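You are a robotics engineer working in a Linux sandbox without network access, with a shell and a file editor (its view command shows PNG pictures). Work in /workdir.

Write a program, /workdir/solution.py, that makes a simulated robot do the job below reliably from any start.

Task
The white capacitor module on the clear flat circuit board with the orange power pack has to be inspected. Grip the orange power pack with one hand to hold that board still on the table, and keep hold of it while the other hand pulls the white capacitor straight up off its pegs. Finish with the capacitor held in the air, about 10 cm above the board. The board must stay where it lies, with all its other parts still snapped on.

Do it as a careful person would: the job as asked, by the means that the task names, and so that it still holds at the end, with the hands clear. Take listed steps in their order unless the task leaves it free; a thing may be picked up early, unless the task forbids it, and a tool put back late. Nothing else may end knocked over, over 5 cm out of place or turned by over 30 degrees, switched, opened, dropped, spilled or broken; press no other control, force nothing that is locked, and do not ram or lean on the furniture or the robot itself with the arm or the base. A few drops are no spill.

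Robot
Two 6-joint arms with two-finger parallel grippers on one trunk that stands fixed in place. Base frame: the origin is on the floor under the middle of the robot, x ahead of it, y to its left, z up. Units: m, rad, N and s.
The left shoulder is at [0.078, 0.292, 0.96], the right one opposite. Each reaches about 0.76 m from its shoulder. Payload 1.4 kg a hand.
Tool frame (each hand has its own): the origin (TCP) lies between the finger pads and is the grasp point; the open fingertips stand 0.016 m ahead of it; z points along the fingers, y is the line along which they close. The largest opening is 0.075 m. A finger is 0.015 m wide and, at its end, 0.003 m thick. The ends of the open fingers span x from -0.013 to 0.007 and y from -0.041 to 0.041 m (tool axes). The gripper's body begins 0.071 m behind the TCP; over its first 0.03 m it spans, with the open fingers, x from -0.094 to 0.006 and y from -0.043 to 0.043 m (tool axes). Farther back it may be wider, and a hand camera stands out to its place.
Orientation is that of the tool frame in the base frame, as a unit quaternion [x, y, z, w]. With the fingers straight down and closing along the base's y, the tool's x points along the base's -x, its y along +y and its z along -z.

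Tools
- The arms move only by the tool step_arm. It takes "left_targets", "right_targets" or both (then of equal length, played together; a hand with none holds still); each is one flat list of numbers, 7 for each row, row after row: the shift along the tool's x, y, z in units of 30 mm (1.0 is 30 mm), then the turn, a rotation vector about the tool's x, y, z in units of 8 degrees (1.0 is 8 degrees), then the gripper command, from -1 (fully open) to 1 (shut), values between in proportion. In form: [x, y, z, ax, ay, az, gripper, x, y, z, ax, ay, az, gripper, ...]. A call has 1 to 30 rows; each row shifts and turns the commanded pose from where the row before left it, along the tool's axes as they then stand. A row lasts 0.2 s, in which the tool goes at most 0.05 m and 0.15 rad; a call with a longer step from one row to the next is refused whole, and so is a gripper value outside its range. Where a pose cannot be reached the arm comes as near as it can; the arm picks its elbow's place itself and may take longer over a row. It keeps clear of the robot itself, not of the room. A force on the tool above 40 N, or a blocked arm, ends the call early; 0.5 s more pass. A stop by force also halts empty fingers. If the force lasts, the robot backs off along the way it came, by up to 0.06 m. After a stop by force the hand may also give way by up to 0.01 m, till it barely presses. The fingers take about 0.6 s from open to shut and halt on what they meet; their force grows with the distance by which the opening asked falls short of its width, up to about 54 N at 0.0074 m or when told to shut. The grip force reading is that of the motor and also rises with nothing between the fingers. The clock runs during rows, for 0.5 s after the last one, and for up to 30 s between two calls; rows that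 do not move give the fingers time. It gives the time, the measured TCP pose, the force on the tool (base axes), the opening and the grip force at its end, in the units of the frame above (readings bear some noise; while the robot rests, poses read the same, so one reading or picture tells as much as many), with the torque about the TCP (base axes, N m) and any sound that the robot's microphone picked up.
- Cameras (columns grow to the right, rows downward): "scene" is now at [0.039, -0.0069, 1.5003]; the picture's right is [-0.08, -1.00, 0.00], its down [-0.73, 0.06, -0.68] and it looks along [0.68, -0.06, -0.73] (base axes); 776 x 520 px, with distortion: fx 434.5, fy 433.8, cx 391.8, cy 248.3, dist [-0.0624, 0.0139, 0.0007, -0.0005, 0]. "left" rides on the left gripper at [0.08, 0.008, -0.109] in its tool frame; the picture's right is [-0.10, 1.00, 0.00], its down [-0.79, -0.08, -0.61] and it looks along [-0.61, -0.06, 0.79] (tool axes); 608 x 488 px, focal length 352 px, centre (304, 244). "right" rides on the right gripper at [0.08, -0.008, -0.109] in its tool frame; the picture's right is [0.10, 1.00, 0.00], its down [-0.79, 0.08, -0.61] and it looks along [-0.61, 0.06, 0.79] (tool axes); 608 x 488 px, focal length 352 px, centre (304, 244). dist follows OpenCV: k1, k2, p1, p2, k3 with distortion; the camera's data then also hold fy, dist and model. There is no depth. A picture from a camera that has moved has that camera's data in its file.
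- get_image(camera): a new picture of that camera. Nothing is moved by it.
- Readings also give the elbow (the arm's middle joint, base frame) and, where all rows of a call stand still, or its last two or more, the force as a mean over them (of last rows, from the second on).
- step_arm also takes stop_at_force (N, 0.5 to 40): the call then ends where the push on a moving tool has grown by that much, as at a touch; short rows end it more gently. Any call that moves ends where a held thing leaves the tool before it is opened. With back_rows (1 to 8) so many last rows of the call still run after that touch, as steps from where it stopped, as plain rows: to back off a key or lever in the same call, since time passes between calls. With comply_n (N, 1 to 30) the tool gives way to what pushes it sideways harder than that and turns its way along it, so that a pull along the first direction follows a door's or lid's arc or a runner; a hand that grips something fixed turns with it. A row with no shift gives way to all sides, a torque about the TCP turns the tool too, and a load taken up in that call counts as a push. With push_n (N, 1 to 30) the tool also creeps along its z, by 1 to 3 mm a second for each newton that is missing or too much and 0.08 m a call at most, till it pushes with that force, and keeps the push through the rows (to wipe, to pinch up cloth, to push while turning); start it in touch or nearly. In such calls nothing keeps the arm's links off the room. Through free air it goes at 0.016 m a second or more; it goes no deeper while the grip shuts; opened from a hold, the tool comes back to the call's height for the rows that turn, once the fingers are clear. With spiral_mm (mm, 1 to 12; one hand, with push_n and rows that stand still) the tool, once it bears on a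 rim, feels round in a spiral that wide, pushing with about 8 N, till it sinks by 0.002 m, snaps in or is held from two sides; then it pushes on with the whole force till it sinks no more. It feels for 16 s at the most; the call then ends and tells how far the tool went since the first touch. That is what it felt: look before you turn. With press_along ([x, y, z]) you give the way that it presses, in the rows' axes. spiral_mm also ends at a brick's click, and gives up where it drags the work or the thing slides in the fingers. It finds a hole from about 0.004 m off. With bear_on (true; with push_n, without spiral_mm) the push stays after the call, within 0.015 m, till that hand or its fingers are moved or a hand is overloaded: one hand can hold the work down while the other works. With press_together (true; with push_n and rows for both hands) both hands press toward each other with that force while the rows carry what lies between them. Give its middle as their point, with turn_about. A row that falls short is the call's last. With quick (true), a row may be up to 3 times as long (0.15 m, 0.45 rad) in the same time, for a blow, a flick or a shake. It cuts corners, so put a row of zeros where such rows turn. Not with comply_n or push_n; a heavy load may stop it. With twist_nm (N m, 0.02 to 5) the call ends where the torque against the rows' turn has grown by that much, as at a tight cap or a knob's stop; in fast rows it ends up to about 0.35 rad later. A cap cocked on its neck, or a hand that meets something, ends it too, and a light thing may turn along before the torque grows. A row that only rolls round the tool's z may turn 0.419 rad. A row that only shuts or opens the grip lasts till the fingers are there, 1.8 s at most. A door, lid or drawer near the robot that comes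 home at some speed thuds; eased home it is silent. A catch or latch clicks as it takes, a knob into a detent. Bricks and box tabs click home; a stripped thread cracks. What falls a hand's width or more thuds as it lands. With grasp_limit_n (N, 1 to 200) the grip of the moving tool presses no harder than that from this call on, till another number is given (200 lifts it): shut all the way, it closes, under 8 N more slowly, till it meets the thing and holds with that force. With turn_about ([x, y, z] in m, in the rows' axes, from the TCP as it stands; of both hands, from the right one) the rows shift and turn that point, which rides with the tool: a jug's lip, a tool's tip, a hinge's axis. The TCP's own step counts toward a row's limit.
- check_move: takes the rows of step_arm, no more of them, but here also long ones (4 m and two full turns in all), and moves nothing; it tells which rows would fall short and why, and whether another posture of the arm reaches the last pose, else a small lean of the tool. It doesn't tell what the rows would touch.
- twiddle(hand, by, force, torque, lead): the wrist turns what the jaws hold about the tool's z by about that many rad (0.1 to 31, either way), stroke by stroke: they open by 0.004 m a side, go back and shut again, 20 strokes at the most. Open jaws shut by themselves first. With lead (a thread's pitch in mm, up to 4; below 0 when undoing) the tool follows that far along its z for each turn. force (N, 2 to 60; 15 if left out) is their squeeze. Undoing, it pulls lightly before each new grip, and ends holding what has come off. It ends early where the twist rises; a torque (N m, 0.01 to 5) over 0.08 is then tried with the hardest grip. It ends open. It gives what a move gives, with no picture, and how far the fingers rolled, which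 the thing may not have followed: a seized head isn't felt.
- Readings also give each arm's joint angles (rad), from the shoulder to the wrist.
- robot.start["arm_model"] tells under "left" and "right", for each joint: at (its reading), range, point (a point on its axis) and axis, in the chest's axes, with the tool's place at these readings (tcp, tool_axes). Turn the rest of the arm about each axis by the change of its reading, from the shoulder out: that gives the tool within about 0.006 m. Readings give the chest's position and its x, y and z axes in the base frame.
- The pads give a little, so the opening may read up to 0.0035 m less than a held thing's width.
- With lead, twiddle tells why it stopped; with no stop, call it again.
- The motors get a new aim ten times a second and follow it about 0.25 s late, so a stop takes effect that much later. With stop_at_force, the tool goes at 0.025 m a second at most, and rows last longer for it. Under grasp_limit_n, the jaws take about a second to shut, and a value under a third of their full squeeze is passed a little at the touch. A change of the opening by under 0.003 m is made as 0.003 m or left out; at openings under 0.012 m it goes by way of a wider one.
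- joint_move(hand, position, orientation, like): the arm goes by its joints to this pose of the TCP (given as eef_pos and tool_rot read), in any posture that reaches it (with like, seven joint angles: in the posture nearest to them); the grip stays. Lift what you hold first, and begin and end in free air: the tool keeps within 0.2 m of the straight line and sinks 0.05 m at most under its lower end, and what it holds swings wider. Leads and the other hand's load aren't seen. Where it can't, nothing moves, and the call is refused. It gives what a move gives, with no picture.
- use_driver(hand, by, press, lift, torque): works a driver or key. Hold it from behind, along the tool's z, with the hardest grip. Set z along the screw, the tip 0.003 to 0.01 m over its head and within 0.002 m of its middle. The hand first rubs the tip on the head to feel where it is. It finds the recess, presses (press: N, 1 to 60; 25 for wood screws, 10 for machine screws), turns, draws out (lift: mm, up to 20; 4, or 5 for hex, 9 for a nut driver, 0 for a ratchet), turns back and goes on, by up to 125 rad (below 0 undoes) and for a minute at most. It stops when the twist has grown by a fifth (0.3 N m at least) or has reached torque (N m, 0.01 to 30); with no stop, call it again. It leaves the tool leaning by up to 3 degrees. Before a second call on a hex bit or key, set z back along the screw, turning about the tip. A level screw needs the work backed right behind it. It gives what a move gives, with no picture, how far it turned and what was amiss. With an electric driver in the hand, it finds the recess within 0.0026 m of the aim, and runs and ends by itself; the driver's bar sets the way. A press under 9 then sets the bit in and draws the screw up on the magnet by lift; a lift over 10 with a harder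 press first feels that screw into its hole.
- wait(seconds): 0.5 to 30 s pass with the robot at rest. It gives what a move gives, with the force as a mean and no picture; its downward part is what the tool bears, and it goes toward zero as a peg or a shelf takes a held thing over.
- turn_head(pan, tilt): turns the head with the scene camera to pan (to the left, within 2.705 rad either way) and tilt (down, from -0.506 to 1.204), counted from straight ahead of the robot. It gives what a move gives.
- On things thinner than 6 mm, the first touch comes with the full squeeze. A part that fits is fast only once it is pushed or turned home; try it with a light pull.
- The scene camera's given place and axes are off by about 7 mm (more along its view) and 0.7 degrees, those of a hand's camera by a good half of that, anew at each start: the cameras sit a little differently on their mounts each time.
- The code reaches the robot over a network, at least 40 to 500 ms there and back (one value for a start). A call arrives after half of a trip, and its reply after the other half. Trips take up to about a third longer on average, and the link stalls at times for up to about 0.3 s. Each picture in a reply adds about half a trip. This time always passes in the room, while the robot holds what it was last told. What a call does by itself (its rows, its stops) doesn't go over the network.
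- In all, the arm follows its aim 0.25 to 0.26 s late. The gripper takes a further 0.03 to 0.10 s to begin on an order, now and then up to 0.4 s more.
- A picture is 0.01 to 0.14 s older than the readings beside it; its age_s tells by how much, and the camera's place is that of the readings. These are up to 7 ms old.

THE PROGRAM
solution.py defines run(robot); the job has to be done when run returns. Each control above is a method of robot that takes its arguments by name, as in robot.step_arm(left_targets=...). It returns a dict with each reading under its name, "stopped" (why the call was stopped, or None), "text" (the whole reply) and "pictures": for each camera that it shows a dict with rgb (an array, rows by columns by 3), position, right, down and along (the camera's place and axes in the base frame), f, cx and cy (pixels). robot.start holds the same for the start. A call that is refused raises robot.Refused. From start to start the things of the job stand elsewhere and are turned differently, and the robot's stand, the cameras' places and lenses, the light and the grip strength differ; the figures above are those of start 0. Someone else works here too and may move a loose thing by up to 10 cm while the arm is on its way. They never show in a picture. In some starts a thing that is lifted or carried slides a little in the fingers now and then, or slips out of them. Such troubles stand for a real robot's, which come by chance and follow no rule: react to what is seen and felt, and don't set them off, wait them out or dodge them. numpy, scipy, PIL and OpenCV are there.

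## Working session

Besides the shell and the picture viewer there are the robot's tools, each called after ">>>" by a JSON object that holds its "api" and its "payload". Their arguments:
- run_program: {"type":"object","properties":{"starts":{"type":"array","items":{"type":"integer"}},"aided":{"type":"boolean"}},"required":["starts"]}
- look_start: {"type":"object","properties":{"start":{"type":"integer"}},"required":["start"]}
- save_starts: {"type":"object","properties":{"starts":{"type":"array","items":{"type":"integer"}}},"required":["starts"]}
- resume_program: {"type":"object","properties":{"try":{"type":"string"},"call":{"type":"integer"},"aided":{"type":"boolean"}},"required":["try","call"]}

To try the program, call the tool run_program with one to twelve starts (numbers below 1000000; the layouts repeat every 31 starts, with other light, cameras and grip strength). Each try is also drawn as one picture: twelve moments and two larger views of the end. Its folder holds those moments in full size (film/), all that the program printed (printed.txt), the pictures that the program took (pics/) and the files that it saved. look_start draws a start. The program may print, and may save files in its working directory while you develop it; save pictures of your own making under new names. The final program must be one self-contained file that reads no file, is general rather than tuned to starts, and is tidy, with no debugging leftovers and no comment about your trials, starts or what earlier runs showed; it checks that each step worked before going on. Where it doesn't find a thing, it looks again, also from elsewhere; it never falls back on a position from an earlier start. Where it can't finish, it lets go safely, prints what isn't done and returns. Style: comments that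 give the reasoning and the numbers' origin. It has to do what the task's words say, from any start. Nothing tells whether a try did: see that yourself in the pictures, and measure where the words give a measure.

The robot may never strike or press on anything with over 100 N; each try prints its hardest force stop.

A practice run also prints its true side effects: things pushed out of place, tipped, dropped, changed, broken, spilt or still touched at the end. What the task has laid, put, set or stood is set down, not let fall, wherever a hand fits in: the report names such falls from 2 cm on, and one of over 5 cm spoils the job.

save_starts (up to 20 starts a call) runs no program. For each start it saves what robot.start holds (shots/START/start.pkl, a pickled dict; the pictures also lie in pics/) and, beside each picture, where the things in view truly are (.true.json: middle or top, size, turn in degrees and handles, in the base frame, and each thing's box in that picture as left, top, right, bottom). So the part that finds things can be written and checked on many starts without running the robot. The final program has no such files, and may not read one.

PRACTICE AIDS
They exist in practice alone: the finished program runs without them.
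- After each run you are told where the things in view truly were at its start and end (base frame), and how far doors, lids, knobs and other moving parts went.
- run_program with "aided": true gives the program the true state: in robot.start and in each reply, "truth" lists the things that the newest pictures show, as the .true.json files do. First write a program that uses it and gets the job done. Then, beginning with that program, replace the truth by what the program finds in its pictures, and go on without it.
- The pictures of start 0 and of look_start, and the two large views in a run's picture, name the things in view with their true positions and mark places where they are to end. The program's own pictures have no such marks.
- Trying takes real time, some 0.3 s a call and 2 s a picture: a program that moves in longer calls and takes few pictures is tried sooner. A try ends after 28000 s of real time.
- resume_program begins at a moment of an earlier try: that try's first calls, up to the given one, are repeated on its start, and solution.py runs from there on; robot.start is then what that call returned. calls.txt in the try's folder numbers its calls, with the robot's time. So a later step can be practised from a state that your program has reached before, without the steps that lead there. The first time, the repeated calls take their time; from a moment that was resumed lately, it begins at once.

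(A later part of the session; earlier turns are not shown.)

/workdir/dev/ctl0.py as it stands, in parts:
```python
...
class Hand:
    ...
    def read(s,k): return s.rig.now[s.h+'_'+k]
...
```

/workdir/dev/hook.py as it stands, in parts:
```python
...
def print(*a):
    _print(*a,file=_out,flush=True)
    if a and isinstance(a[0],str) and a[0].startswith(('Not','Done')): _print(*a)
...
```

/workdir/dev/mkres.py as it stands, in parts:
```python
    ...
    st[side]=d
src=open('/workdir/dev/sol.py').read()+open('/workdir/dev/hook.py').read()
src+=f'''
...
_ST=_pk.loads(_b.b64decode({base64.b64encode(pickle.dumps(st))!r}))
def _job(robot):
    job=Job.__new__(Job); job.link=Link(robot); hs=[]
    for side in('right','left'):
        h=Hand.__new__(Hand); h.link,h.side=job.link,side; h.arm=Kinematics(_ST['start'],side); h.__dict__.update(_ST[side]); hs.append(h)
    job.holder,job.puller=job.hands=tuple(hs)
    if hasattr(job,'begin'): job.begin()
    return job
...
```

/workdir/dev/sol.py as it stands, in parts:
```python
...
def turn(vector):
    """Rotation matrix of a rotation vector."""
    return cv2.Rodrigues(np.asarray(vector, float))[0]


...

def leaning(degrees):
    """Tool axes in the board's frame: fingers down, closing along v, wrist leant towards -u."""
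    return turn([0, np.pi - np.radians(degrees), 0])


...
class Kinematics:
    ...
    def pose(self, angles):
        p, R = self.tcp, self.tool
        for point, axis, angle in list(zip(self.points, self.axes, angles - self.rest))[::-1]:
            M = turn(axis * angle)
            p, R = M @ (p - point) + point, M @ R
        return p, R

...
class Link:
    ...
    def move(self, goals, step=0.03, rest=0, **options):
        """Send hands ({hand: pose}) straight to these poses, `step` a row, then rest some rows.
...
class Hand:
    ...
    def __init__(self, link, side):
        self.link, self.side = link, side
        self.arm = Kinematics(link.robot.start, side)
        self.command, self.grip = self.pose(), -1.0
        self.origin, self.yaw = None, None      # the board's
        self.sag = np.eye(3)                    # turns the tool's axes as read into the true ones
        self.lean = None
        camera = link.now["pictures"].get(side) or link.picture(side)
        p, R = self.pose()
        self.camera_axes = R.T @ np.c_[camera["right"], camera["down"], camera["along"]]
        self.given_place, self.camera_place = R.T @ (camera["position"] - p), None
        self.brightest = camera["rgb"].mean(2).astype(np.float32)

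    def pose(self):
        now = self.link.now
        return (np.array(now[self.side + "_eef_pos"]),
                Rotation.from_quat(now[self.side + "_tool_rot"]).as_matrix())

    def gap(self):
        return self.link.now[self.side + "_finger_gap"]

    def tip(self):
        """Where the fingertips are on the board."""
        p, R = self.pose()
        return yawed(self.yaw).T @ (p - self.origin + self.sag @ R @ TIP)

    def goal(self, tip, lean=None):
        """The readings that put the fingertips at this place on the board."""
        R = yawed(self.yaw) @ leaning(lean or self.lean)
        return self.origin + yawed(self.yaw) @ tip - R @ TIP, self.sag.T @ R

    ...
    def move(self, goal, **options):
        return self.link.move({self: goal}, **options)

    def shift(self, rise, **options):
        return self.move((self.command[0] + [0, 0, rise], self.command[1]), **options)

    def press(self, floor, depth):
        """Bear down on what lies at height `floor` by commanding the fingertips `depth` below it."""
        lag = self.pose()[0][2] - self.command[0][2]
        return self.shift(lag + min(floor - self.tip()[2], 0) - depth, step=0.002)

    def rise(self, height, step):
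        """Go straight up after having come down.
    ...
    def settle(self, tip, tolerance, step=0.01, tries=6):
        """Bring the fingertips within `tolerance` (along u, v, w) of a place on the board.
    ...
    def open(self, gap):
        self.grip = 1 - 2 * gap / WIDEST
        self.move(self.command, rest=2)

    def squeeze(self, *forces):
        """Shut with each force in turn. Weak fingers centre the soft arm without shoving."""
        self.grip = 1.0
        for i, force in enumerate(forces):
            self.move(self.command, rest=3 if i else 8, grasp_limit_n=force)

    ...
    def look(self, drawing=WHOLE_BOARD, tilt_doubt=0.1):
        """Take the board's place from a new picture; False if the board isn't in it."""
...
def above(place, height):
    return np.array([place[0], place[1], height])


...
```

```bash
cd /workdir && cat > dev/e5.py <<'E'
_TRUTH=False
def strat(job,place):
    h=job.holder
    if MODE=='S8':
        ok=h.settle(above(place,0.021),[0.003,0.0012,0.002],step=0.004,tries=6)
        lag=h.pose()[0][2]-h.command[0][2]
        h.shift(min(lag-0.007,0)-0.001,step=0.002)
        h.grip=1.0
        h.shift(-0.015,step=0.0006,grasp_limit_n=6,rest=2)
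    if MODE=='S7':
        ok=h.settle(above(place,0.021),[0.003,0.0012,0.002],step=0.004,tries=6)
        h.open(0.051)
        h.press(0.0155,0.017)
        h.squeeze(6)
    return ok
def exp(job):
    h=job.holder; rng=np.random.default_rng(SEED)
    for k in range(N):
        place=np.array([-0.083,-0.088,0])+rng.uniform(-1,1,3)*[0.002,0.0015,0]
        h.settle(above(place,0.032),[0.006,0.003,0.004],step=0.005,tries=3)
        h.look(tilt_doubt=0.01)
        true=h.sag; d=np.radians(rng.uniform(-1,1,3)); h.sag=turn(d)@h.sag
        ok=strat(job,place)
        a=(job.link.pops,h.tip()*1e3,h.gap()*1e3)
        h.squeeze(15)
        b=(job.link.pops,h.tip()*1e3,h.gap()*1e3)
        h.open(0.064); h.rise(0.025,0.005); h.sag=true
        print('CYC',k,ok,place[:2]*1e3,*a,'|',*b,'|',job.link.pops)
        if job.link.pops: break
E
(echo "MODE,SEED,N='S8',1,20"; cat dev/e5.py) > /tmp/e.py; python3 dev/mkres.py 025_start53 14 /tmp/e.py
```

```text
(no output)
```

>>> {"api": "resume_program", "payload": {"try": "025_start53", "call": 14}}

```text
start 53: the program ran to its end; ended at 115 s after 46 calls; force stops 0; side effects: none; picture: runs/026_start53/film.png
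truly, at the start (base frame, m): power pack middle [0.558, -0.066, 0.816], turned 20.0 degrees; capacitor module middle [0.556, 0.142, 0.81], turned 20.0 degrees; tapped resistor middle [0.559, 0.054, 0.81], turned 20.0 degrees; jack plug middle [0.541, -0.05, 0.835], turned 20.0 degrees; upper medium link middle [0.602, 0.099, 0.817], turned 20.0 degrees; short link middle [0.573, 0.014, 0.817], turned 20.0 degrees; short link middle [0.606, 0.13, 0.81], turned 20.0 degrees; short link middle [0.598, 0.068, 0.81], turned 20.0 degrees; circuit board middle [0.59, 0.05, 0.804], turned 20.0 degrees; lower medium link middle [0.578, 0.001, 0.81], turned 20.0 degrees; lead middle [0.538, -0.085, 0.843]; short link middle [0.574, -0.03, 0.81], turned 20.0 degrees; tapped resistor middle [0.638, 0.082, 0.81], turned 20.0 degrees; short link middle [0.652, 0.043, 0.817], turned 20.0 degrees; tapped resistor middle [0.64, -0.006, 0.81], turned 20.0 degrees; main switch middle [0.604, -0.079, 0.824], slid to 0.0 (shut 0.0, open 0.006)
truly, at the end (base frame, m): power pack middle [0.558, -0.066, 0.817], turned 19.0 degrees; capacitor module middle [0.557, 0.143, 0.81], turned 20.0 degrees; lead middle [0.537, -0.084, 0.844]; jack plug middle [0.541, -0.049, 0.837], turned 19.0 degrees; short link middle [0.574, -0.029, 0.81], turned 20.0 degrees; main switch middle [0.603, -0.078, 0.826], slid to 0.0 (shut 0.0, open 0.006); slide switch module middle [0.606, -0.077, 0.818], turned 20.0 degrees; lower medium link middle [0.578, 0.002, 0.81], turned 20.0 degrees; short link middle [0.573, 0.015, 0.817], turned 20.0 degrees; upper medium link middle [0.602, 0.1, 0.817], turned 20.0 degrees; short link middle [0.606, 0.131, 0.81], turned 20.0 degrees; tapped resistor middle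 [0.559, 0.055, 0.81], turned 20.0 degrees; short link middle [0.599, 0.069, 0.81], turned 20.0 degrees; short link middle [0.645, -0.019, 0.817], turned 20.0 degrees; tapped resistor middle [0.64, -0.005, 0.81], turned 20.0 degrees; fuse module middle [0.659, -0.058, 0.81], turned 20.0 degrees
truly, parts that move: main switch slides from 0 (shut) to 6 (open) mm: 0 at the start, 0 to 0 on the way, 0 at the end
```

```bash
cd /workdir && grep "CYC\|!!" runs/026_start53/trace.txt | cut -c1-150; (echo "MODE,SEED,N='S7',1,20"; cat dev/e5.py) > /tmp/e.py; python3 dev/mkres.py 025_start53 14 /tmp/e.py
```

```text
CYC 0 True [-83.  -86.6] 0 [-82.9 -87.   16.1] 51.1 | 0 [-82.9 -87.2  16. ] 50.6 | 0
CYC 1 True [-81.7 -88.3] 0 [-82.7 -88.5  19.5] 48.300000000000004 | 0 [-82.7 -88.7  19.3] 48.099999999999994 | 0
CYC 2 True [-83.7 -87.1] 0 [-83.7 -87.7  16.6] 51.1 | 0 [-83.6 -87.6  16.6] 51.1 | 0
   !! 42 ['heard: pop, pop']
CYC 3 True [-84.2 -88.7] 2 [-85.6 -88.9  18.6] 50.6 | 2 [-85.7 -89.1  18.4] 50.4 | 2
```

>>> {"api": "resume_program", "payload": {"try": "025_start53", "call": 14}}

```text
start 53: the program ran to its end; ended at 136 s after 64 calls; force stops 0; side effects: none; picture: runs/027_start53/film.png
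truly, at the start (base frame, m): power pack middle [0.558, -0.066, 0.816], turned 20.0 degrees; capacitor module middle [0.556, 0.142, 0.81], turned 20.0 degrees; tapped resistor middle [0.559, 0.054, 0.81], turned 20.0 degrees; jack plug middle [0.541, -0.05, 0.835], turned 20.0 degrees; upper medium link middle [0.602, 0.099, 0.817], turned 20.0 degrees; short link middle [0.573, 0.014, 0.817], turned 20.0 degrees; short link middle [0.606, 0.13, 0.81], turned 20.0 degrees; short link middle [0.598, 0.068, 0.81], turned 20.0 degrees; circuit board middle [0.59, 0.05, 0.804], turned 20.0 degrees; lower medium link middle [0.578, 0.001, 0.81], turned 20.0 degrees; lead middle [0.538, -0.085, 0.843]; short link middle [0.574, -0.03, 0.81], turned 20.0 degrees; tapped resistor middle [0.638, 0.082, 0.81], turned 20.0 degrees; short link middle [0.652, 0.043, 0.817], turned 20.0 degrees; tapped resistor middle [0.64, -0.006, 0.81], turned 20.0 degrees; main switch middle [0.604, -0.079, 0.824], slid to 0.0 (shut 0.0, open 0.006)
truly, at the end (base frame, m): power pack middle [0.559, -0.063, 0.816], turned 20.0 degrees; capacitor module middle [0.558, 0.145, 0.81], turned 20.0 degrees; jack plug middle [0.542, -0.047, 0.835], turned 20.0 degrees; lead middle [0.539, -0.082, 0.843]; short link middle [0.575, -0.027, 0.81], turned 20.0 degrees; main switch middle [0.605, -0.076, 0.824], slid to 0.0 (shut 0.0, open 0.006); slide switch module middle [0.608, -0.075, 0.817], turned 20.0 degrees; lower medium link middle [0.579, 0.004, 0.81], turned 20.0 degrees; short link middle [0.574, 0.017, 0.817], turned 20.0 degrees; upper medium link middle [0.603, 0.102, 0.817], turned 20.0 degrees; short link middle [0.646, -0.017, 0.817], turned 20.0 degrees; short link middle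 [0.607, 0.133, 0.81], turned 20.0 degrees; tapped resistor middle [0.641, -0.004, 0.81], turned 20.0 degrees; tapped resistor middle [0.56, 0.056, 0.81], turned 20.0 degrees; fuse module middle [0.66, -0.057, 0.81], turned 20.0 degrees; short link middle [0.599, 0.071, 0.81], turned 20.0 degrees
truly, parts that move: main switch slides from 0 (shut) to 6 (open) mm: 0 at the start, 0 to 0 on the way, 0 at the end
```

```bash
cd /workdir && grep "CYC\|!!" runs/027_start53/trace.txt | cut -c1-150
```

```text
CYC 0 True [-83.  -86.6] 0 [-80.8 -87.   16.3] 51.1 | 0 [-80.8 -87.2  16.2] 50.6 | 0
CYC 1 True [-81.7 -88.3] 0 [-80.2 -88.4  15.9] 50.8 | 0 [-80.3 -88.6  15.7] 50.8 | 0
CYC 2 True [-83.7 -87.1] 0 [-84.1 -88.3  16.1] 51.3 | 0 [-83.9 -88.   16. ] 51.1 | 0
CYC 3 True [-84.2 -88.7] 0 [-82.8 -88.5  15.2] 51.7 | 0 [-82.4 -89.2  15.2] 51.5 | 0
   !! 59 ['heard: pop, pop']
CYC 4 True [-81.2 -87.3] 2 [-80.1 -88.1  17.2] 50.4 | 2 [-80.1 -87.8  17.3] 50.1 | 2
```

```bash
cd /workdir && grep -B7 -A3 "!!" runs/026_start53/trace.txt | cut -c1-150; grep -B7 -A3 "!!" runs/027_start53/trace.txt | cut -c1-150; ls runs/027_start53/pics | tail -3
```

```text
CYC 2 True [-83.7 -87.1] 0 [-83.7 -87.7  16.6] 51.1 | 0 [-83.6 -87.6  16.6] 51.1 | 0
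36 R tip [-83.5 -90.3  39.3] lag [-2.5 -2.   1.8] F [ 1.3  0.5 -0.3] gap 63.9 0.0  t 93.2
37 R tip [-83.  -88.8  37.6] lag [-1.5 -1.6  7.5] F [-6.7 -3.  -0.1] gap 63.9 0.0  t 94.8
38 R tip [-82.5 -88.8  34.1] lag [-0.2 -1.2  7.9] F [-0.6 -1.6  1.3] gap 63.9 0.1  t 96.0
   39 R look True [(23, 0.5), (23, 0.5), (23, 0.5), (0, 0.0)] cal [  77.    -8.  -108.1] tip [-82.7 -89.9  34.3] o [596.   46.2 793.6] yaw 19.7 sag [ 
40 R tip [-85.3 -88.8  20.5] lag [-1.4 -2.1  7.1] F [1.7 1.1 1. ] gap 63.9 0.1  t 99.4
41 R tip [-85.  -88.6  20.4] lag [-1.2 -1.8  8. ] F [1.  1.  1.4] gap 63.9 0.1  t 100.2
   !! 42 ['heard: pop, pop']
42 R tip [-85.6 -88.9  18.6] lag [-1.8 -2.3 21.2] F [2.5 1.  5. ] gap 50.6 5.8  t 107.2
43 R tip [-85.7 -89.1  18.4] lag [-1.9 -2.5 21. ] F [2.7 0.8 5.7] gap 50.4 13.6  t 109.6
44 R tip [-85.8 -88.7  13.7] lag [-2.  -2.1 16.3] F [-3.9 -0.9  3. ] gap 64.4 0.0  t 111.0
52 R tip [-78.3 -88.5  45.4] lag [-0.2 -1.6 -0.4] F [0.2 0.  0.9] gap 63.5 0.0  t 113.9
53 R tip [-79.4 -87.6  35.3] lag [ 1.3 -1.2  2.9] F [ 0.4 -0.3  1. ] gap 63.5 0.0  t 115.3
   54 R look True [(25, 0.54), (24, 0.52), (25, 0.54), (0, 0.0)] cal [  77.    -8.  -108.1] tip [-80.1 -89.4  34.7] o [596.5  47.7 794.2] yaw 19.9 sag
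55 R tip [-80.8 -86.9  23.1] lag [ 1.5 -0.9  4.6] F [-2.7 -1.1  0.3] gap 63.5 0.1  t 118.7
56 R tip [-82.5 -86.4  15.9] lag [ 0.1 -0.4 -0.5] F [-4.7 -2.8 -1.7] gap 63.5 0.0  t 120.0
57 R tip [-81.5 -86.6  19.3] lag [-0.  -0.  -0.7] F [-1.6 -0.6 -0.9] gap 63.5 0.0  t 121.2
58 R tip [-81.3 -87.8  19.6] lag [ 0.6 -0.9 -0.4] F [-2.8 -1.6 -0.2] gap 51.5 0.5  t 123.2
   !! 59 ['heard: pop, pop']
59 R tip [-80.4 -87.8  17.1] lag [ 1.2 -0.7 18.6] F [-4.4 -1.2  5.1] gap 49.7 44.1  t 126.0
60 R tip [-80.1 -88.1  17.2] lag [ 1.6 -0.9 18.7] F [-3.7 -2.2  5.3] gap 50.4 9.5  t 128.4
61 R tip [-80.1 -87.8  17.3] lag [ 1.5 -0.6 18.8] F [-1.5 -1.1  5.5] gap 50.1 14.3  t 130.8
072_right.png
087_right.json
087_right.png
```

```bash
cd /workdir && ls runs/025_start58/film; python3 -c "
import cv2,glob
f=sorted(glob.glob('runs/025_start58/film/*'))
print([cv2.imread(x).shape for x in f][:2])"
```

```text
00_0s.png
01_0s.png
02_7s.png
03_12s.png
04_19s.png
05_26s.png
06_37s.png
07_42s.png
08_47s.png
09_54s.png
10_59s.png
11_59s.png
[(400, 640, 3), (400, 640, 3)]
```

View /workdir/runs/025_start58/film.png

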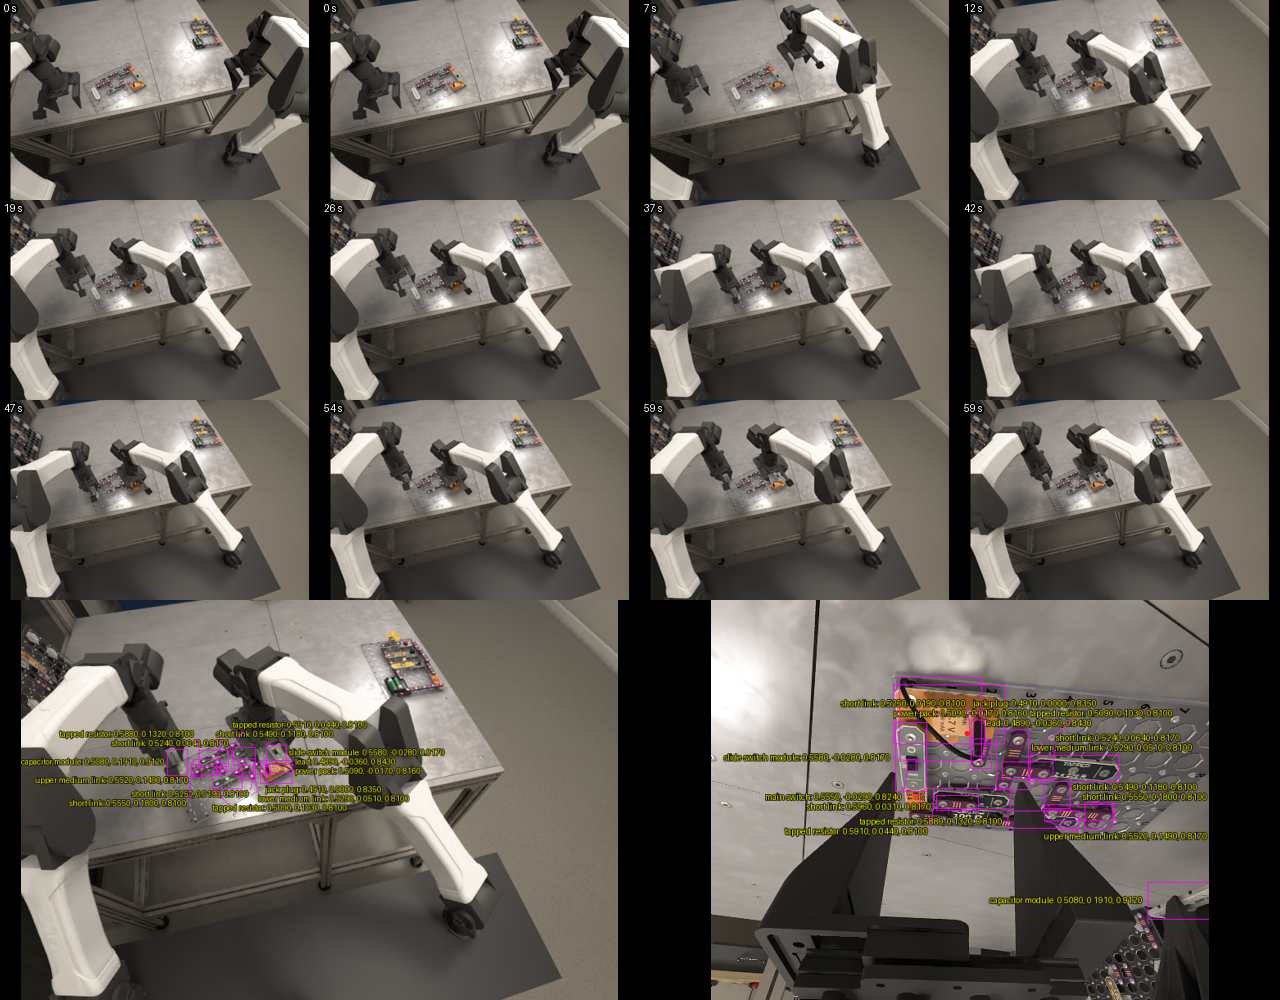

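```bash
cd /workdir && python3 - <<'E'
s=open('dev/sol.py').read()
s=s.replace('''def leaning(degrees):
    """Tool axes in the board's frame: fingers down, closing along v, wrist leant towards -u."""
    return turn([0, np.pi - np.radians(degrees), 0])
''','''def tool_axes(lean, roll):
    """Tool axes in the board's frame: fingers down and closing along v.

    The wrist leans towards -u by `lean` degrees, and the +v finger is the lower by `roll` degrees.
    """
    return turn([-np.radians(roll), 0, 0]) @ turn([0, np.pi - np.radians(lean), 0])
''')
s=s.replace("leaning(lean or self.lean)","tool_axes(lean or self.lean, self.roll)")
s=s.replace("        self.lean = None\n","        self.lean, self.roll = None, 0\n")
open('dev/sol.py','w').write(s)
s=open('dev/mkres.py').read()
s=s.replace("h.__dict__.update(_ST[side])","h.roll=0; h.__dict__.update(_ST[side])")
open('dev/mkres.py','w').write(s)
E
cat > dev/e6.py <<'E'
_TRUTH=False
def exp(job):
    h=job.holder
    for roll in ROLLS:
        h.roll=roll
        place=np.array([-0.083,-0.088,0])
        h.settle(above(place,0.036),[0.001,0.001,0.001],step=0.005,tries=2)
        h.look(tilt_doubt=0.01)
        ok=h.settle(above(place,0.0185),[0.003,0.0012,0.0015],step=0.004,tries=6)
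        out=[]
        for f in (6,12,20,30,200):
            h.grip=1.0; h.move(h.command,rest=8 if f==6 else 3,grasp_limit_n=f)
            out+=[f,job.link.pops,h.tip()*1e3,round(h.gap()*1e3,1),'|']
            if job.link.pops: break
        print('CYC',roll,ok,*out)
        if job.link.pops: break
        h.open(0.064); h.rise(0.025,0.005)
E
(echo "ROLLS=[9,6,3,0,-3]"; cat dev/e6.py) > /tmp/e.py; python3 dev/mkres.py 025_start53 14 /tmp/e.py
```

```text
(no output)
```

>>> {"api": "resume_program", "payload": {"try": "025_start53", "call": 14}}

```text
start 53: the program ran to its end; ended at 73 s after 34 calls; force stops 0; side effects: power pack is still touched; picture: runs/028_start53/film.png
truly, at the start (base frame, m): power pack middle [0.558, -0.066, 0.816], turned 20.0 degrees; capacitor module middle [0.556, 0.142, 0.81], turned 20.0 degrees; tapped resistor middle [0.559, 0.054, 0.81], turned 20.0 degrees; jack plug middle [0.541, -0.05, 0.835], turned 20.0 degrees; upper medium link middle [0.602, 0.099, 0.817], turned 20.0 degrees; short link middle [0.573, 0.014, 0.817], turned 20.0 degrees; short link middle [0.606, 0.13, 0.81], turned 20.0 degrees; short link middle [0.598, 0.068, 0.81], turned 20.0 degrees; circuit board middle [0.59, 0.05, 0.804], turned 20.0 degrees; lower medium link middle [0.578, 0.001, 0.81], turned 20.0 degrees; lead middle [0.538, -0.085, 0.843]; short link middle [0.574, -0.03, 0.81], turned 20.0 degrees; tapped resistor middle [0.638, 0.082, 0.81], turned 20.0 degrees; short link middle [0.652, 0.043, 0.817], turned 20.0 degrees; tapped resistor middle [0.64, -0.006, 0.81], turned 20.0 degrees; main switch middle [0.604, -0.079, 0.824], slid to 0.0 (shut 0.0, open 0.006)
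truly, at the end (base frame, m): power pack middle [0.559, -0.067, 0.816], turned 20.0 degrees; capacitor module middle [0.556, 0.142, 0.81], turned 20.0 degrees; jack plug middle [0.541, -0.051, 0.836], turned 20.0 degrees; lead middle [0.538, -0.086, 0.843]; short link middle [0.575, -0.031, 0.81], turned 20.0 degrees; slide switch module middle [0.607, -0.078, 0.817], turned 20.0 degrees; lower medium link middle [0.578, 0.001, 0.81], turned 20.0 degrees; short link middle [0.574, 0.014, 0.817], turned 20.0 degrees; short link middle [0.645, -0.02, 0.817], turned 20.0 degrees; tapped resistor middle [0.641, -0.006, 0.81], turned 20.0 degrees; upper medium link middle [0.602, 0.099, 0.817], turned 20.0 degrees; short link middle [0.606, 0.13, 0.81], turned 20.0 degrees; tapped resistor middle [0.559, 0.053, 0.81], turned 20.0 degrees; fuse module middle [0.66, -0.059, 0.81], turned 20.0 degrees; circuit board middle [0.59, 0.05, 0.804], turned 20.0 degrees; short link middle [0.599, 0.068, 0.81], turned 20.0 degrees
truly, parts that move: main switch slides from 0 (shut) to 6 (open) mm: 0 at the start, 0 to 0 on the way, -0 at the end
```

```bash
cd /workdir && cat runs/028_start53/trace.txt | cut -c1-230 | tail -30
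```

```text
9 R tip [-84.7 -88.3  18.5] lag [ 0.  -1.8  3.8] F [3.8 1.2 1. ] gap 48.3 52.1  t 34.1
CYC 9 True 6 0 [-83.8 -86.9  18.1] 52.9 | 12 0 [-84.4 -88.1  18.5] 49.0 | 20 0 [-84.6 -88.6  18.9] 49.0 | 30 0 [-84.6 -88.1  18.6] 48.8 | 200 0 [-84.7 -88.3  18.5] 48.3 |
10 R tip [-84.2 -90.1  19.7] lag [ 1.1 -3.2  4.9] F [3.  1.2 0.9] gap 64.4 0.0  t 35.5
11 R tip [-85.  -93.8  19.3] lag [-0.6 -0.4 -5.3] F [9.5 5.  0.2] gap 64.4 0.1  t 36.7
12 R tip [-85.3 -92.8  38.7] lag [ -1.1   0.5 -10.9] F [10.4  5.6  0.4] gap 64.4 0.1  t 38.5
13 R tip [-84.3 -87.8  44. ] lag [-2.6  0.4 -2.9] F [-5.  -1.3 -1.2] gap 64.4 0.0  t 39.9
14 R tip [-82.2 -87.2  44.7] lag [-2.3  1.3  5.8] F [-3.6 -2.   0. ] gap 64.4 0.1  t 41.1
   15 R look True [(27, 0.59)] cal [  77.    -8.  -108.1] tip [-82.5 -84.8  44.5] o [598.8  43.2 794.5] yaw 20.0 sag [ 1.8 -3.1 -0. ]
16 R tip [-81.4 -87.3  20.2] lag [-0.8  2.1  6.9] F [-2.2 -1.2  0.6] gap 64.4 0.0  t 43.8
17 R tip [-81.7 -87.5  17.8] lag [0.3 3.  6.2] F [-1.2 -0.4  1.2] gap 64.4 0.0  t 45.0
18 R tip [-81.4 -87.8  17.4] lag [0.7 2.8 5.8] F [-4.6 -2.5 -0.1] gap 50.1 4.4  t 48.2
19 R tip [-81.5 -87.8  17.4] lag [0.6 2.8 5.8] F [-3.9 -1.9  0.6] gap 49.7 13.6  t 49.6
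20 R tip [-81.8 -87.8  16.9] lag [0.3 2.7 5.3] F [-12.   -5.7  -0.9] gap 49.7 16.2  t 51.0
21 R tip [-81.7 -87.7  17.2] lag [0.4 2.8 5.6] F [-4.  -1.3  0.3] gap 49.2 30.0  t 52.4
22 R tip [-81.8 -87.7  17.2] lag [0.3 2.8 5.6] F [-4.1 -1.   0.3] gap 49.0 51.4  t 53.8
CYC 6 True 6 0 [-81.4 -87.8  17.4] 50.1 | 12 0 [-81.5 -87.8  17.4] 49.7 | 20 0 [-81.8 -87.8  16.9] 49.7 | 30 0 [-81.7 -87.7  17.2] 49.2 | 200 0 [-81.8 -87.7  17.2] 49.0 |
23 R tip [-82.1 -87.8  16.3] lag [0.1 2.6 4.7] F [-3.7 -2.   0.2] gap 63.9 0.0  t 55.3
24 R tip [-83.5 -85.8  16.6] lag [-2.1 -1.2 -4.4] F [ 6.6  3.  -0.1] gap 63.9 0.0  t 56.6
25 R tip [-83.8 -86.2  38.3] lag [-2.2 -1.6 -7.7] F [5.8 2.8 0.6] gap 63.9 0.0  t 58.4
26 R tip [-82.4 -86.3  41.1] lag [-2.2  0.2 -2.6] F [-2.7 -1.1 -0.7] gap 63.9 0.0  t 59.6
27 R tip [-82.2 -87.2  39.1] lag [-1.9  1.2  0.5] F [2.  1.2 0.5] gap 63.9 0.1  t 61.0
   28 R look True [(26, 0.57)] cal [  77.    -8.  -108.1] tip [-81.7 -88.2  38.6] o [598.2  43.5 794.5] yaw 20.0 sag [ 1.7 -3.1 -0. ]
29 R tip [-81.8 -88.5  23.4] lag [-0.5  0.6  4.8] F [0.  1.  0.3] gap 63.9 0.0  t 63.5
30 R tip [-82.  -88.   19.2] lag [0.5 0.9 5.5] F [2.  1.9 2.6] gap 63.9 0.0  t 65.0
31 R tip [-83.1 -88.2  16.6] lag [-0.5  0.4  2.9] F [-1.2 -0.5  0.6] gap 50.6 7.4  t 68.4
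32 R tip [-83.1 -88.2  16.6] lag [-0.5  0.4  2.9] F [-2.  -0.3  0.4] gap 50.6 8.1  t 69.8
33 R tip [-82.9 -87.2  16.5] lag [-0.6  1.4  2.8] F [-8.4 -3.4  0. ] gap 50.1 16.0  t 71.3
   !! 34 ['heard: pop, pop']
34 R tip [-82.4 -88.2  16.9] lag [0.2 0.6 3.2] F [-6.  -1.8  0.2] gap 49.7 30.1  t 72.7
CYC 3 True 6 0 [-83.1 -88.2  16.6] 50.6 | 12 0 [-83.1 -88.2  16.6] 50.6 | 20 0 [-82.9 -87.2  16.5] 50.1 | 30 2 [-82.4 -88.2  16.9] 49.7 |
```

```bash
cd /workdir && head -9 runs/028_start53/trace.txt | cut -c1-150; cat > dev/e7.py <<'E'
_TRUTH=False
def exp(job):
    h=job.holder; rng=np.random.default_rng(SEED)
    for k,roll in enumerate(ROLLS):
        h.roll=roll
        place=np.array([-0.083,-0.088,0.018])+rng.uniform(-1,1,3)*[0.002,0.0015,0.001]
        h.settle(above(place,0.036),[0.006,0.003,0.004],step=0.005,tries=3)
        h.look(tilt_doubt=0.01)
        true=h.sag; d=np.radians(rng.uniform(-1,1,3)); h.sag=turn(d)@h.sag
        ok=h.settle(place,[0.003,0.0015,0.0015],step=0.004,tries=6)
        out=[h.tip()*1e3,'|']
        def note(): out.extend([job.link.pops,h.tip()*1e3,round(h.gap()*1e3,1),'|'])
        h.squeeze(10); note()
        h.press(1,0.016); note()
        h.move(h.command,rest=3,grasp_limit_n=30); note()
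        h.open(0.064); h.rise(0.025,0.005); h.sag=true
        print('CYC',roll,ok,*out,job.link.pops)
        if job.link.pops: break
E
(echo "SEED,ROLLS=1,[8]*16+[11,11,14,14]"; cat dev/e7.py) > /tmp/e.py; python3 dev/mkres.py 025_start53 14 /tmp/e.py
```

```text
1 R tip [-81.8 -92.   35.3] lag [ 0.9 -0.4  5.8] F [-5.  -1.6  0.8] gap 63.9 0.0  t 19.6
2 R tip [-82.7 -88.4  34.7] lag [ 1.4 -0.6  4.5] F [-4.6 -3.  -0.3] gap 63.9 0.1  t 20.9
   3 R look True [(19, 0.41), (22, 0.48), (20, 0.43), (17, 0.37)] cal [  77.    -8.  -108.1] tip [-84.2 -90.4  32.9] o [597.1  45.9 794.8] yaw 20.1 sa
4 R tip [-84.2 -87.4  19.3] lag [ 0.3 -0.9  4.6] F [-1.3 -1.5  0.4] gap 63.9 0.0  t 24.3
5 R tip [-83.8 -86.9  18.1] lag [ 0.5 -0.3  3.4] F [-4.9 -4.2  1. ] gap 52.9 4.8  t 27.5
6 R tip [-84.4 -88.1  18.5] lag [ 0.2 -1.6  3.8] F [-1.9 -1.   1.8] gap 49.0 14.3  t 28.9
7 R tip [-84.6 -88.6  18.9] lag [ 0.2 -2.1  4.2] F [10.8  6.3  3.2] gap 49.0 16.1  t 31.2
8 R tip [-84.6 -88.1  18.6] lag [ 0.1 -1.6  3.9] F [2.7 0.7 1. ] gap 48.8 30.3  t 32.6
9 R tip [-84.7 -88.3  18.5] lag [ 0.  -1.8  3.8] F [3.8 1.2 1. ] gap 48.3 52.1  t 34.1
```

>>> {"api": "resume_program", "payload": {"try": "025_start53", "call": 14}}

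```text
start 53: the program ran to its end; ended at 229 s after 108 calls; force stops 0; side effects: work board was pushed out of place; main switch came off; pack lead is still touched; work board was to be left alone; picture: runs/029_start53/film.png
truly, at the start (base frame, m): power pack middle [0.558, -0.066, 0.816], turned 20.0 degrees; capacitor module middle [0.556, 0.142, 0.81], turned 20.0 degrees; tapped resistor middle [0.559, 0.054, 0.81], turned 20.0 degrees; jack plug middle [0.541, -0.05, 0.835], turned 20.0 degrees; upper medium link middle [0.602, 0.099, 0.817], turned 20.0 degrees; short link middle [0.573, 0.014, 0.817], turned 20.0 degrees; short link middle [0.606, 0.13, 0.81], turned 20.0 degrees; short link middle [0.598, 0.068, 0.81], turned 20.0 degrees; circuit board middle [0.59, 0.05, 0.804], turned 20.0 degrees; lower medium link middle [0.578, 0.001, 0.81], turned 20.0 degrees; lead middle [0.538, -0.085, 0.843]; short link middle [0.574, -0.03, 0.81], turned 20.0 degrees; tapped resistor middle [0.638, 0.082, 0.81], turned 20.0 degrees; short link middle [0.652, 0.043, 0.817], turned 20.0 degrees; tapped resistor middle [0.64, -0.006, 0.81], turned 20.0 degrees; main switch middle [0.604, -0.079, 0.824], slid to 0.0 (shut 0.0, open 0.006)
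truly, at the end (base frame, m): power pack middle [0.578, -0.081, 0.816], turned 5.0 degrees; capacitor module middle [0.681, 0.135, 0.81], turned -5.0 degrees; lead middle [0.545, -0.085, 0.834]; jack plug middle [0.565, -0.061, 0.836], turned -12.0 degrees; short link middle [0.625, -0.029, 0.81], turned -5.0 degrees; slide switch module middle [0.622, -0.105, 0.818], turned 5.0 degrees; lower medium link middle [0.641, -0.002, 0.81], turned -5.0 degrees; short link middle [0.642, 0.012, 0.817], turned -5.0 degrees; fuse module middle [0.689, -0.091, 0.81], turned -5.0 degrees; short link middle [0.693, -0.049, 0.817], turned -5.0 degrees; tapped resistor middle [0.646, 0.054, 0.81], turned -5.0 degrees; tapped resistor middle [0.694, -0.035, 0.81], turned -5.0 degrees; circuit board middle [0.673, 0.037, 0.804], turned -5.0 degrees; short link middle [0.718, -0.079, 0.817], turned -5.0 degrees; resistor module middle [0.722, -0.038, 0.81], turned -5.0 degrees; short link middle [0.688, 0.05, 0.81], turned -5.0 degrees
truly, parts that move: main switch slides from 0 (shut) to 6 (open) mm: 0 at the start, 0 to 0 on the way, -0 at the end
```

```bash
cd /workdir && grep "CYC\|!!" runs/029_start53/trace.txt | cut -c1-190
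```

```text
CYC 8 False [-82.1 -88.7  19. ] | 0 [-81.5 -85.3  18.2] 49.2 | 0 [-81.7 -85.3  18.1] 49.2 | 0 [-81.8 -85.3  17.9] 49.0 | 0
CYC 8 True [-79.4 -89.1  18. ] | 0 [-79.5 -88.7  16.3] 49.7 | 0 [-80.7 -89.1  15.8] 49.5 | 0 [-80.4 -89.   15.6] 49.2 | 0
CYC 8 False [-85.3 -87.3  13.7] | 0 [-86.2 -86.4  14.3] 55.0 | 0 [-87.8 -86.1  12.6] 54.7 | 0 [-87.8 -86.7  12.4] 54.5 | 0
CYC 8 True [-83.7 -88.4  18.6] | 0 [-83.7 -88.4  17.2] 49.7 | 0 [-85.  -88.5  16.6] 49.7 | 0 [-85.  -88.3  16.2] 49.5 | 0
   !! 61 ["right hand out of reach, approached as far as the arm can: row 6 (row 6: the arm can't take that pose from this posture; short by 0.005 m and 0.0 rad)"]
CYC 8 True [-79.  -86.6  18.3] | 0 [-80.1 -86.5  19.5] 49.7 | 0 [-81.7 -86.6  17.1] 49.7 | 0 [-76.4 -85.8  16.7] 49.2 | 0
   !! 66 ["right hand out of reach, approached as far as the arm can: row 2 (row 2: the arm can't take that pose from this posture; short by 0.006 m and 0.017 rad)"]
CYC 8 False [-94.2 -92.2  35.3] | 0 [-99.7 -87.3  28.2] 12.9 | 0 [-79.  -86.2  33.3] 0.7 | 0 [-79.  -86.2  33. ] 0.7 | 0
   !! 73 ["right hand out of reach, approached as far as the arm can: row 1 (row 1: the arm can't take that pose from this posture; short by 0.005 m and 0.0 rad)"]
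   !! 75 ["right hand out of reach, approached as far as the arm can: row 2 (row 2: the arm can't take that pose from this posture; short by 0.005 m and 0.017 rad)"]
CYC 8 False [-111.8  -82.    19. ] | 0 [-113.7  -82.8   18.2] 0.5 | 0 [-110.6  -81.8   18.7] 0.2 | 0 [-113.3  -82.7   15.8] 0.2 | 0
   !! 82 ["right hand out of reach, approached as far as the arm can: row 2 (row 2: the arm can't take that pose from this posture; short by 0.007 m and 0.0 rad)"]
   !! 84 ["right hand out of reach, approached as far as the arm can: row 2 (row 2: the arm can't take that pose from this posture; short by 0.005 m and 0.017 rad)"]
   !! 90 ["right hand out of reach, approached as far as the arm can: row 6 (row 6: the arm can't take that pose from this posture; short by 0.005 m and 0.0 rad)"]
CYC 8 False [-106.6  -89.4   49.9] | 0 [-103.8  -89.3   48.2] 0.9 | 0 [-98.1 -86.   51.9] 0.9 | 0 [-104.6  -88.9   44.3] 0.9 | 0
   !! 91 ["right hand out of reach, approached as far as the arm can: row 2 (row 2: the arm can't take that pose from this posture; short by 0.005 m and 0.017 rad)"]
   !! 93 ["right hand out of reach, approached as far as the arm can: row 2 (row 2: the arm can't take that pose from this posture; short by 0.004 m and 0.0 rad)"]
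CYC 8 False [-104.   -87.2   62.8] | 0 [-112.2  -90.8   42.7] 0.9 | 0 [-108.1  -88.8   26.5] 0.7 | 0 [-108.2  -89.6   26.2] 0.7 | 0
   !! 100 ["right hand out of reach, approached as far as the arm can: row 2 (row 2: the arm can't take that pose from this posture; short by 0.006 m and 0.017 rad)"]
   !! 102 ["right hand out of reach, approached as far as the arm can: row 2 (row 2: the arm can't take that pose from this posture; short by 0.005 m and 0.017 rad)"]
   !! 104 ['heard: pop, pop']
CYC 8 False [-89.  -81.9  69.2] | 0 [-104.9  -89.8   44.2] 0.0 | 2 [-95.9 -86.   24. ] 0.0 | 2 [-96.2 -85.9  23.6] 0.0 | 2
```

```bash
cd /workdir && grep -v CYC runs/029_start53/trace.txt | head -72 | cut -c1-165 | sed 's/cal \[[^]]*\]//'
```

```text
   1 R look True [(22, 0.48), (22, 0.48), (23, 0.5), (0, 0.0)]  tip [-82.2 -88.8  30.9] o [597.5  43.8 794.5] yaw 19.9 sag [ 1.8 -3.3 -0. ]
2 R tip [-81.2 -89.9  19.2] lag [1.3 0.2 8. ] F [-1.8  0.1  2.1] gap 63.9 0.0  t 21.5
3 R tip [-81.5 -89.5  19.2] lag [ 3.5 -2.   9.9] F [-2.7 -2.7  1.6] gap 63.9 0.1  t 22.9
4 R tip [-82.3 -89.2  19. ] lag [ 4.1 -3.4 11.1] F [-6.3 -5.4  1.7] gap 63.9 0.1  t 24.3
5 R tip [-81.8 -89.   19.3] lag [ 5.6 -4.4 12.6] F [ 1.7 -0.8  3.2] gap 63.9 0.1  t 25.5
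6 R tip [-81.8 -88.7  19.3] lag [ 6.7 -5.4 14. ] F [2.7 0.3 4. ] gap 63.7 0.1  t 26.8
7 R tip [-82.1 -88.7  19. ] lag [ 7.6 -6.5 15.1] F [ 2.2 -1.2  5.2] gap 63.7 0.1  t 28.0
8 R tip [-81.5 -85.3  18.2] lag [ 7.  -3.3 14.3] F [-0.7 -2.   3.9] gap 49.2 13.2  t 31.2
9 R tip [-81.7 -85.3  18.1] lag [ 6.8 -3.4 15.9] F [0.7 0.  4.3] gap 49.2 13.4  t 32.0
10 R tip [-81.8 -85.3  17.9] lag [ 6.7 -3.4 15.7] F [-3.8 -2.8  2.7] gap 49.0 30.6  t 33.4
11 R tip [-83.5 -84.3  11.6] lag [ 4.9 -3.1  9.4] F [ 0.1 -0.5  2.6] gap 63.7 0.1  t 34.8
12 R tip [-82.4 -87.6  13.2] lag [-2.9  0.4 -7.8] F [-9.2 -5.1 -2.3] gap 63.9 0.1  t 36.6
13 R tip [-82.  -87.7  34.6] lag [ -2.4   0.5 -11.4] F [ 6.8  5.  -0.3] gap 63.9 0.1  t 38.5
   14 R look True [(21, 0.46), (20, 0.43), (21, 0.46), (19, 0.41)]  tip [-85.  -87.3  32.7] o [600.   44.1 795.8] yaw 20.0 sag [ 1.8 -2.9 -
15 R tip [-82.  -87.8  30.6] lag [-3.1  0.7  0.5] F [-12.4  -6.3  -0.9] gap 63.9 0.0  t 42.0
16 R tip [-79.1 -87.1  22.8] lag [-1.2  2.6  5.1] F [-2.8 -1.5  0.7] gap 63.9 0.0  t 43.6
17 R tip [-79.4 -89.1  18. ] lag [0.6 2.  3.6] F [-2.7  0.4  0.4] gap 63.9 0.1  t 44.8
18 R tip [-79.5 -88.7  16.3] lag [0.5 2.3 2. ] F [0.  0.2 0.4] gap 49.7 13.4  t 48.2
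19 R tip [-80.7 -89.1  15.8] lag [-0.5  1.5 15.4] F [3.6 3.1 5.4] gap 49.5 13.5  t 50.4
20 R tip [-80.4 -89.   15.6] lag [-0.4  1.7 15.2] F [-1.8 -0.5  3.7] gap 49.2 30.8  t 51.8
21 R tip [-78.7 -89.2  14.1] lag [ 1.1  2.1 13.7] F [-1.   0.1  2. ] gap 64.2 0.0  t 53.2
22 R tip [-80.2 -88.3  19. ] lag [-2.8 -1.8 -8.8] F [ 3.5  1.4 -0.8] gap 64.2 0.1  t 55.2
23 R tip [-81.  -89.3  40.3] lag [ -3.1  -3.  -12.5] F [ 0.5  0.5 -2.4] gap 64.2 0.1  t 57.0
24 R tip [-80.1 -87.4  47. ] lag [ 0.  -2.3 -1.5] F [ 1.5  0.1 -0.1] gap 64.2 0.0  t 58.5
25 R tip [-82.9 -87.6  42.8] lag [ 0.7 -2.5  5.2] F [-11.2  -6.6  -0.7] gap 64.2 0.1  t 60.0
26 R tip [-83.4 -86.6  37.4] lag [ 0.6 -1.8  4.6] F [-1.1  0.2  0.7] gap 64.2 0.1  t 61.4
   27 R look True [(23, 0.5), (23, 0.5), (23, 0.5), (22, 0.48)]  tip [-83.6 -90.4  37.2] o [598.7  47.3 795.3] yaw 20.2 sag [ 1.9 -3.  -0. 
28 R tip [-83.6 -88.7  20.2] lag [ 1.3 -3.7  6.4] F [-1.  -2.2  0.7] gap 64.2 0.0  t 65.4
29 R tip [-84.  -87.   15.5] lag [ 1.  -3.7  4.3] F [-2.8 -1.3 -0.1] gap 64.2 0.0  t 66.9
30 R tip [-83.1 -86.8  15.7] lag [ 1.6 -3.1  3.1] F [-3.8 -2.   0.3] gap 64.2 0.0  t 67.9
31 R tip [-83.1 -86.6  15.7] lag [ 1.8 -2.5  1.8] F [-1.  -1.1 -0.2] gap 64.2 0.0  t 68.9
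32 R tip [-83.4 -86.8  15.7] lag [ 1.9 -2.3  0.5] F [-1.7 -1.2  0.1] gap 64.2 0.0  t 69.9
33 R tip [-85.3 -87.3  13.7] lag [ 0.5 -3.2 -2.8] F [8.1 4.6 0.4] gap 64.2 0.1  t 71.1
34 R tip [-86.2 -86.4  14.3] lag [-0.5 -2.6 -2.2] F [-0.1 -0.3  1. ] gap 55.0 11.9  t 74.1
35 R tip [-87.8 -86.1  12.6] lag [-2.1 -2.9 14.3] F [2.4 1.8 4.5] gap 54.7 11.4  t 76.7
36 R tip [-87.8 -86.7  12.4] lag [-2.  -3.4 14.1] F [1.7 1.2 3.9] gap 54.5 31.4  t 78.1
37 R tip [-82.7 -85.3  11.7] lag [ 2.1 -0.5 13.4] F [-0.9 -0.3  1.7] gap 64.4 0.2  t 79.7
38 R tip [-83.3 -87.1  17.7] lag [-2.1 -1.4 -7.4] F [ 2.5  1.5 -1.8] gap 64.4 0.1  t 81.7
39 R tip [-86.7 -87.8  28.9] lag [ -4.6  -3.  -21.2] F [ 7.   3.4 -2.9] gap 64.4 0.1  t 83.5
40 R tip [-78.3 -87.5  56.5] lag [-0.  -0.3 -0.8] F [-11.   -6.   -2.4] gap 64.4 0.0  t 85.2
41 R tip [-83.  -90.   38.3] lag [ 1.4 -1.2  1.6] F [8.6 4.6 0.6] gap 64.4 0.1  t 87.1
   42 R look True [(22, 0.48), (21, 0.46), (20, 0.43), (22, 0.48)]  tip [-83.6 -89.3  36.8] o [599.3  46.8 795.6] yaw 20.0 sag [ 1.9 -3.  -
43 R tip [-83.2 -88.   23.9] lag [1.3 0.1 5.6] F [-1.8 -0.1  1.2] gap 64.4 0.0  t 91.1
44 R tip [-83.7 -88.4  18.6] lag [1.6 0.6 5.7] F [-2.4 -2.4  0.3] gap 64.4 0.2  t 92.5
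45 R tip [-83.7 -88.4  17.2] lag [1.7 0.7 4.3] F [ 0.1 -0.4  1.9] gap 49.7 13.7  t 95.9
46 R tip [-85.  -88.5  16.6] lag [ 0.5  0.1 15.4] F [5.1 3.9 5. ] gap 49.7 13.2  t 97.8
47 R tip [-85.  -88.3  16.2] lag [ 0.3  0.3 15. ] F [-4.7 -3.5  3.2] gap 49.5 31.1  t 99.2
48 R tip [-83.6 -90.   16.8] lag [ 2.1 -0.8 15.6] F [-3.  -1.7  2.5] gap 64.4 0.1  t 100.6
49 R tip [-83.2 -91.9  23.5] lag [-1.1 -0.8 -8.9] F [5.3 3.  0. ] gap 64.4 0.0  t 102.8
50 R tip [-82.3 -92.3  48.4] lag [-0.2 -0.9 -9. ] F [-1.2  0.1 -1.2] gap 64.4 0.1  t 104.6
51 R tip [-80.6 -89.1  44.6] lag [ 0.8 -2.4 -0.4] F [7.7 4.  1.3] gap 64.4 0.0  t 106.0
52 R tip [-80.1 -88.   35.7] lag [ 2.  -2.7 -0.7] F [7.2 3.3 1.2] gap 64.4 0.0  t 107.2
   53 R look True [(20, 0.43), (20, 0.43), (20, 0.43), (17, 0.37)]  tip [-86.4 -92.8  32.4] o [602.   52.2 795.7] yaw 20.0 sag [ 1.9 -3.  -
54 R tip [-83.4 -89.   18.8] lag [-0.8 -6.1 -3.2] F [3.5 2.7 1.5] gap 64.4 0.0  t 111.3
55 R tip [-79.  -86.6  18.3] lag [ 0.8 -4.8 -2.9] F [ 0.6 -0.3 -0.9] gap 64.4 0.0  t 112.6
56 R tip [-80.1 -86.5  19.5] lag [-0.3 -5.1 -1.8] F [-2.9 -2.5 -1.1] gap 49.7 12.7  t 116.0
57 R tip [-81.7 -86.6  17.1] lag [-1.9 -5.7 13.6] F [-10.7  -6.9   2.2] gap 49.7 12.1  t 118.4
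58 R tip [-76.4 -85.8  16.7] lag [ 2.5 -3.3 13.2] F [-11.8  -7.7   0.7] gap 49.2 31.1  t 119.8
59 R tip [-73.  -84.7  16.7] lag [ 5.3 -1.2 13.2] F [2.  0.3 2.7] gap 64.2 0.1  t 121.2
60 R tip [-67.6 -87.4  32.9] lag [0.2 0.3 3. ] F [-7.6 -4.2 -0.5] gap 64.4 0.2  t 123.7
   !! 61 ["right hand out of reach, approached as far as the arm can: row 6 (row 6: the arm can't take that pose from this posture; short by 0.005 m and 0.0 rad)"]
61 R tip [-62.6 -87.   63.7] lag [0. 0. 0.] F [-4.9 -1.4  1.5] gap 64.4 0.1 STOP t 125.5
62 R tip [-89.6 -92.4  24.8] lag [ -4.6  -4.9 -11.2] F [-1.8  0.  -0.1] gap 64.4 0.0  t 127.7
63 R tip [-76.8 -87.3  50.5] lag [-0.  -1.4  3.3] F [-2.5 -1.4  1.3] gap 64.4 0.0  t 129.1
64 R tip [-96.3 -91.3  10.5] lag [-12.1  -8.4 -26.6] F [ 4.4  1.5 -2.2] gap 64.4 0.2  t 130.6
   65 R look True [(11, 0.24), (12, 0.26), (12, 0.26), (9, 0.2)]  tip [-106.5  -96.1   17.1] o [612.7  60.2 791.1] yaw 19.6 sag [ 2.2 -3.6 
   !! 66 ["right hand out of reach, approached as far as the arm can: row 2 (row 2: the arm can't take that pose from this posture; short by 0.006 m and 0.017 rad)"]
66 R tip [-94.2 -92.2  35.3] lag [0. 0. 0.] F [-4.4 -3.4  1.6] gap 64.2 0.1 STOP t 133.6
67 R tip [-99.7 -87.3  28.2] lag [-6.3  2.8 -7.1] F [ 0.2  0.  -1.8] gap 12.9 12.8  t 140.8
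68 R tip [-79.  -86.2  33.3] lag [11.3 10.1 21. ] F [2.2 2.8 5.2] gap 0.7 36.5  t 143.8
69 R tip [-79.  -86.2  33. ] lag [11.2 10.1 20.7] F [-2.3 -0.5  5.2] gap 0.7 37.1  t 145.2
70 R tip [-93.8 -89.5  11.7] lag [-0.5  2.7 -0.5] F [3.8 3.2 0.7] gap 64.4 0.2  t 146.9
```

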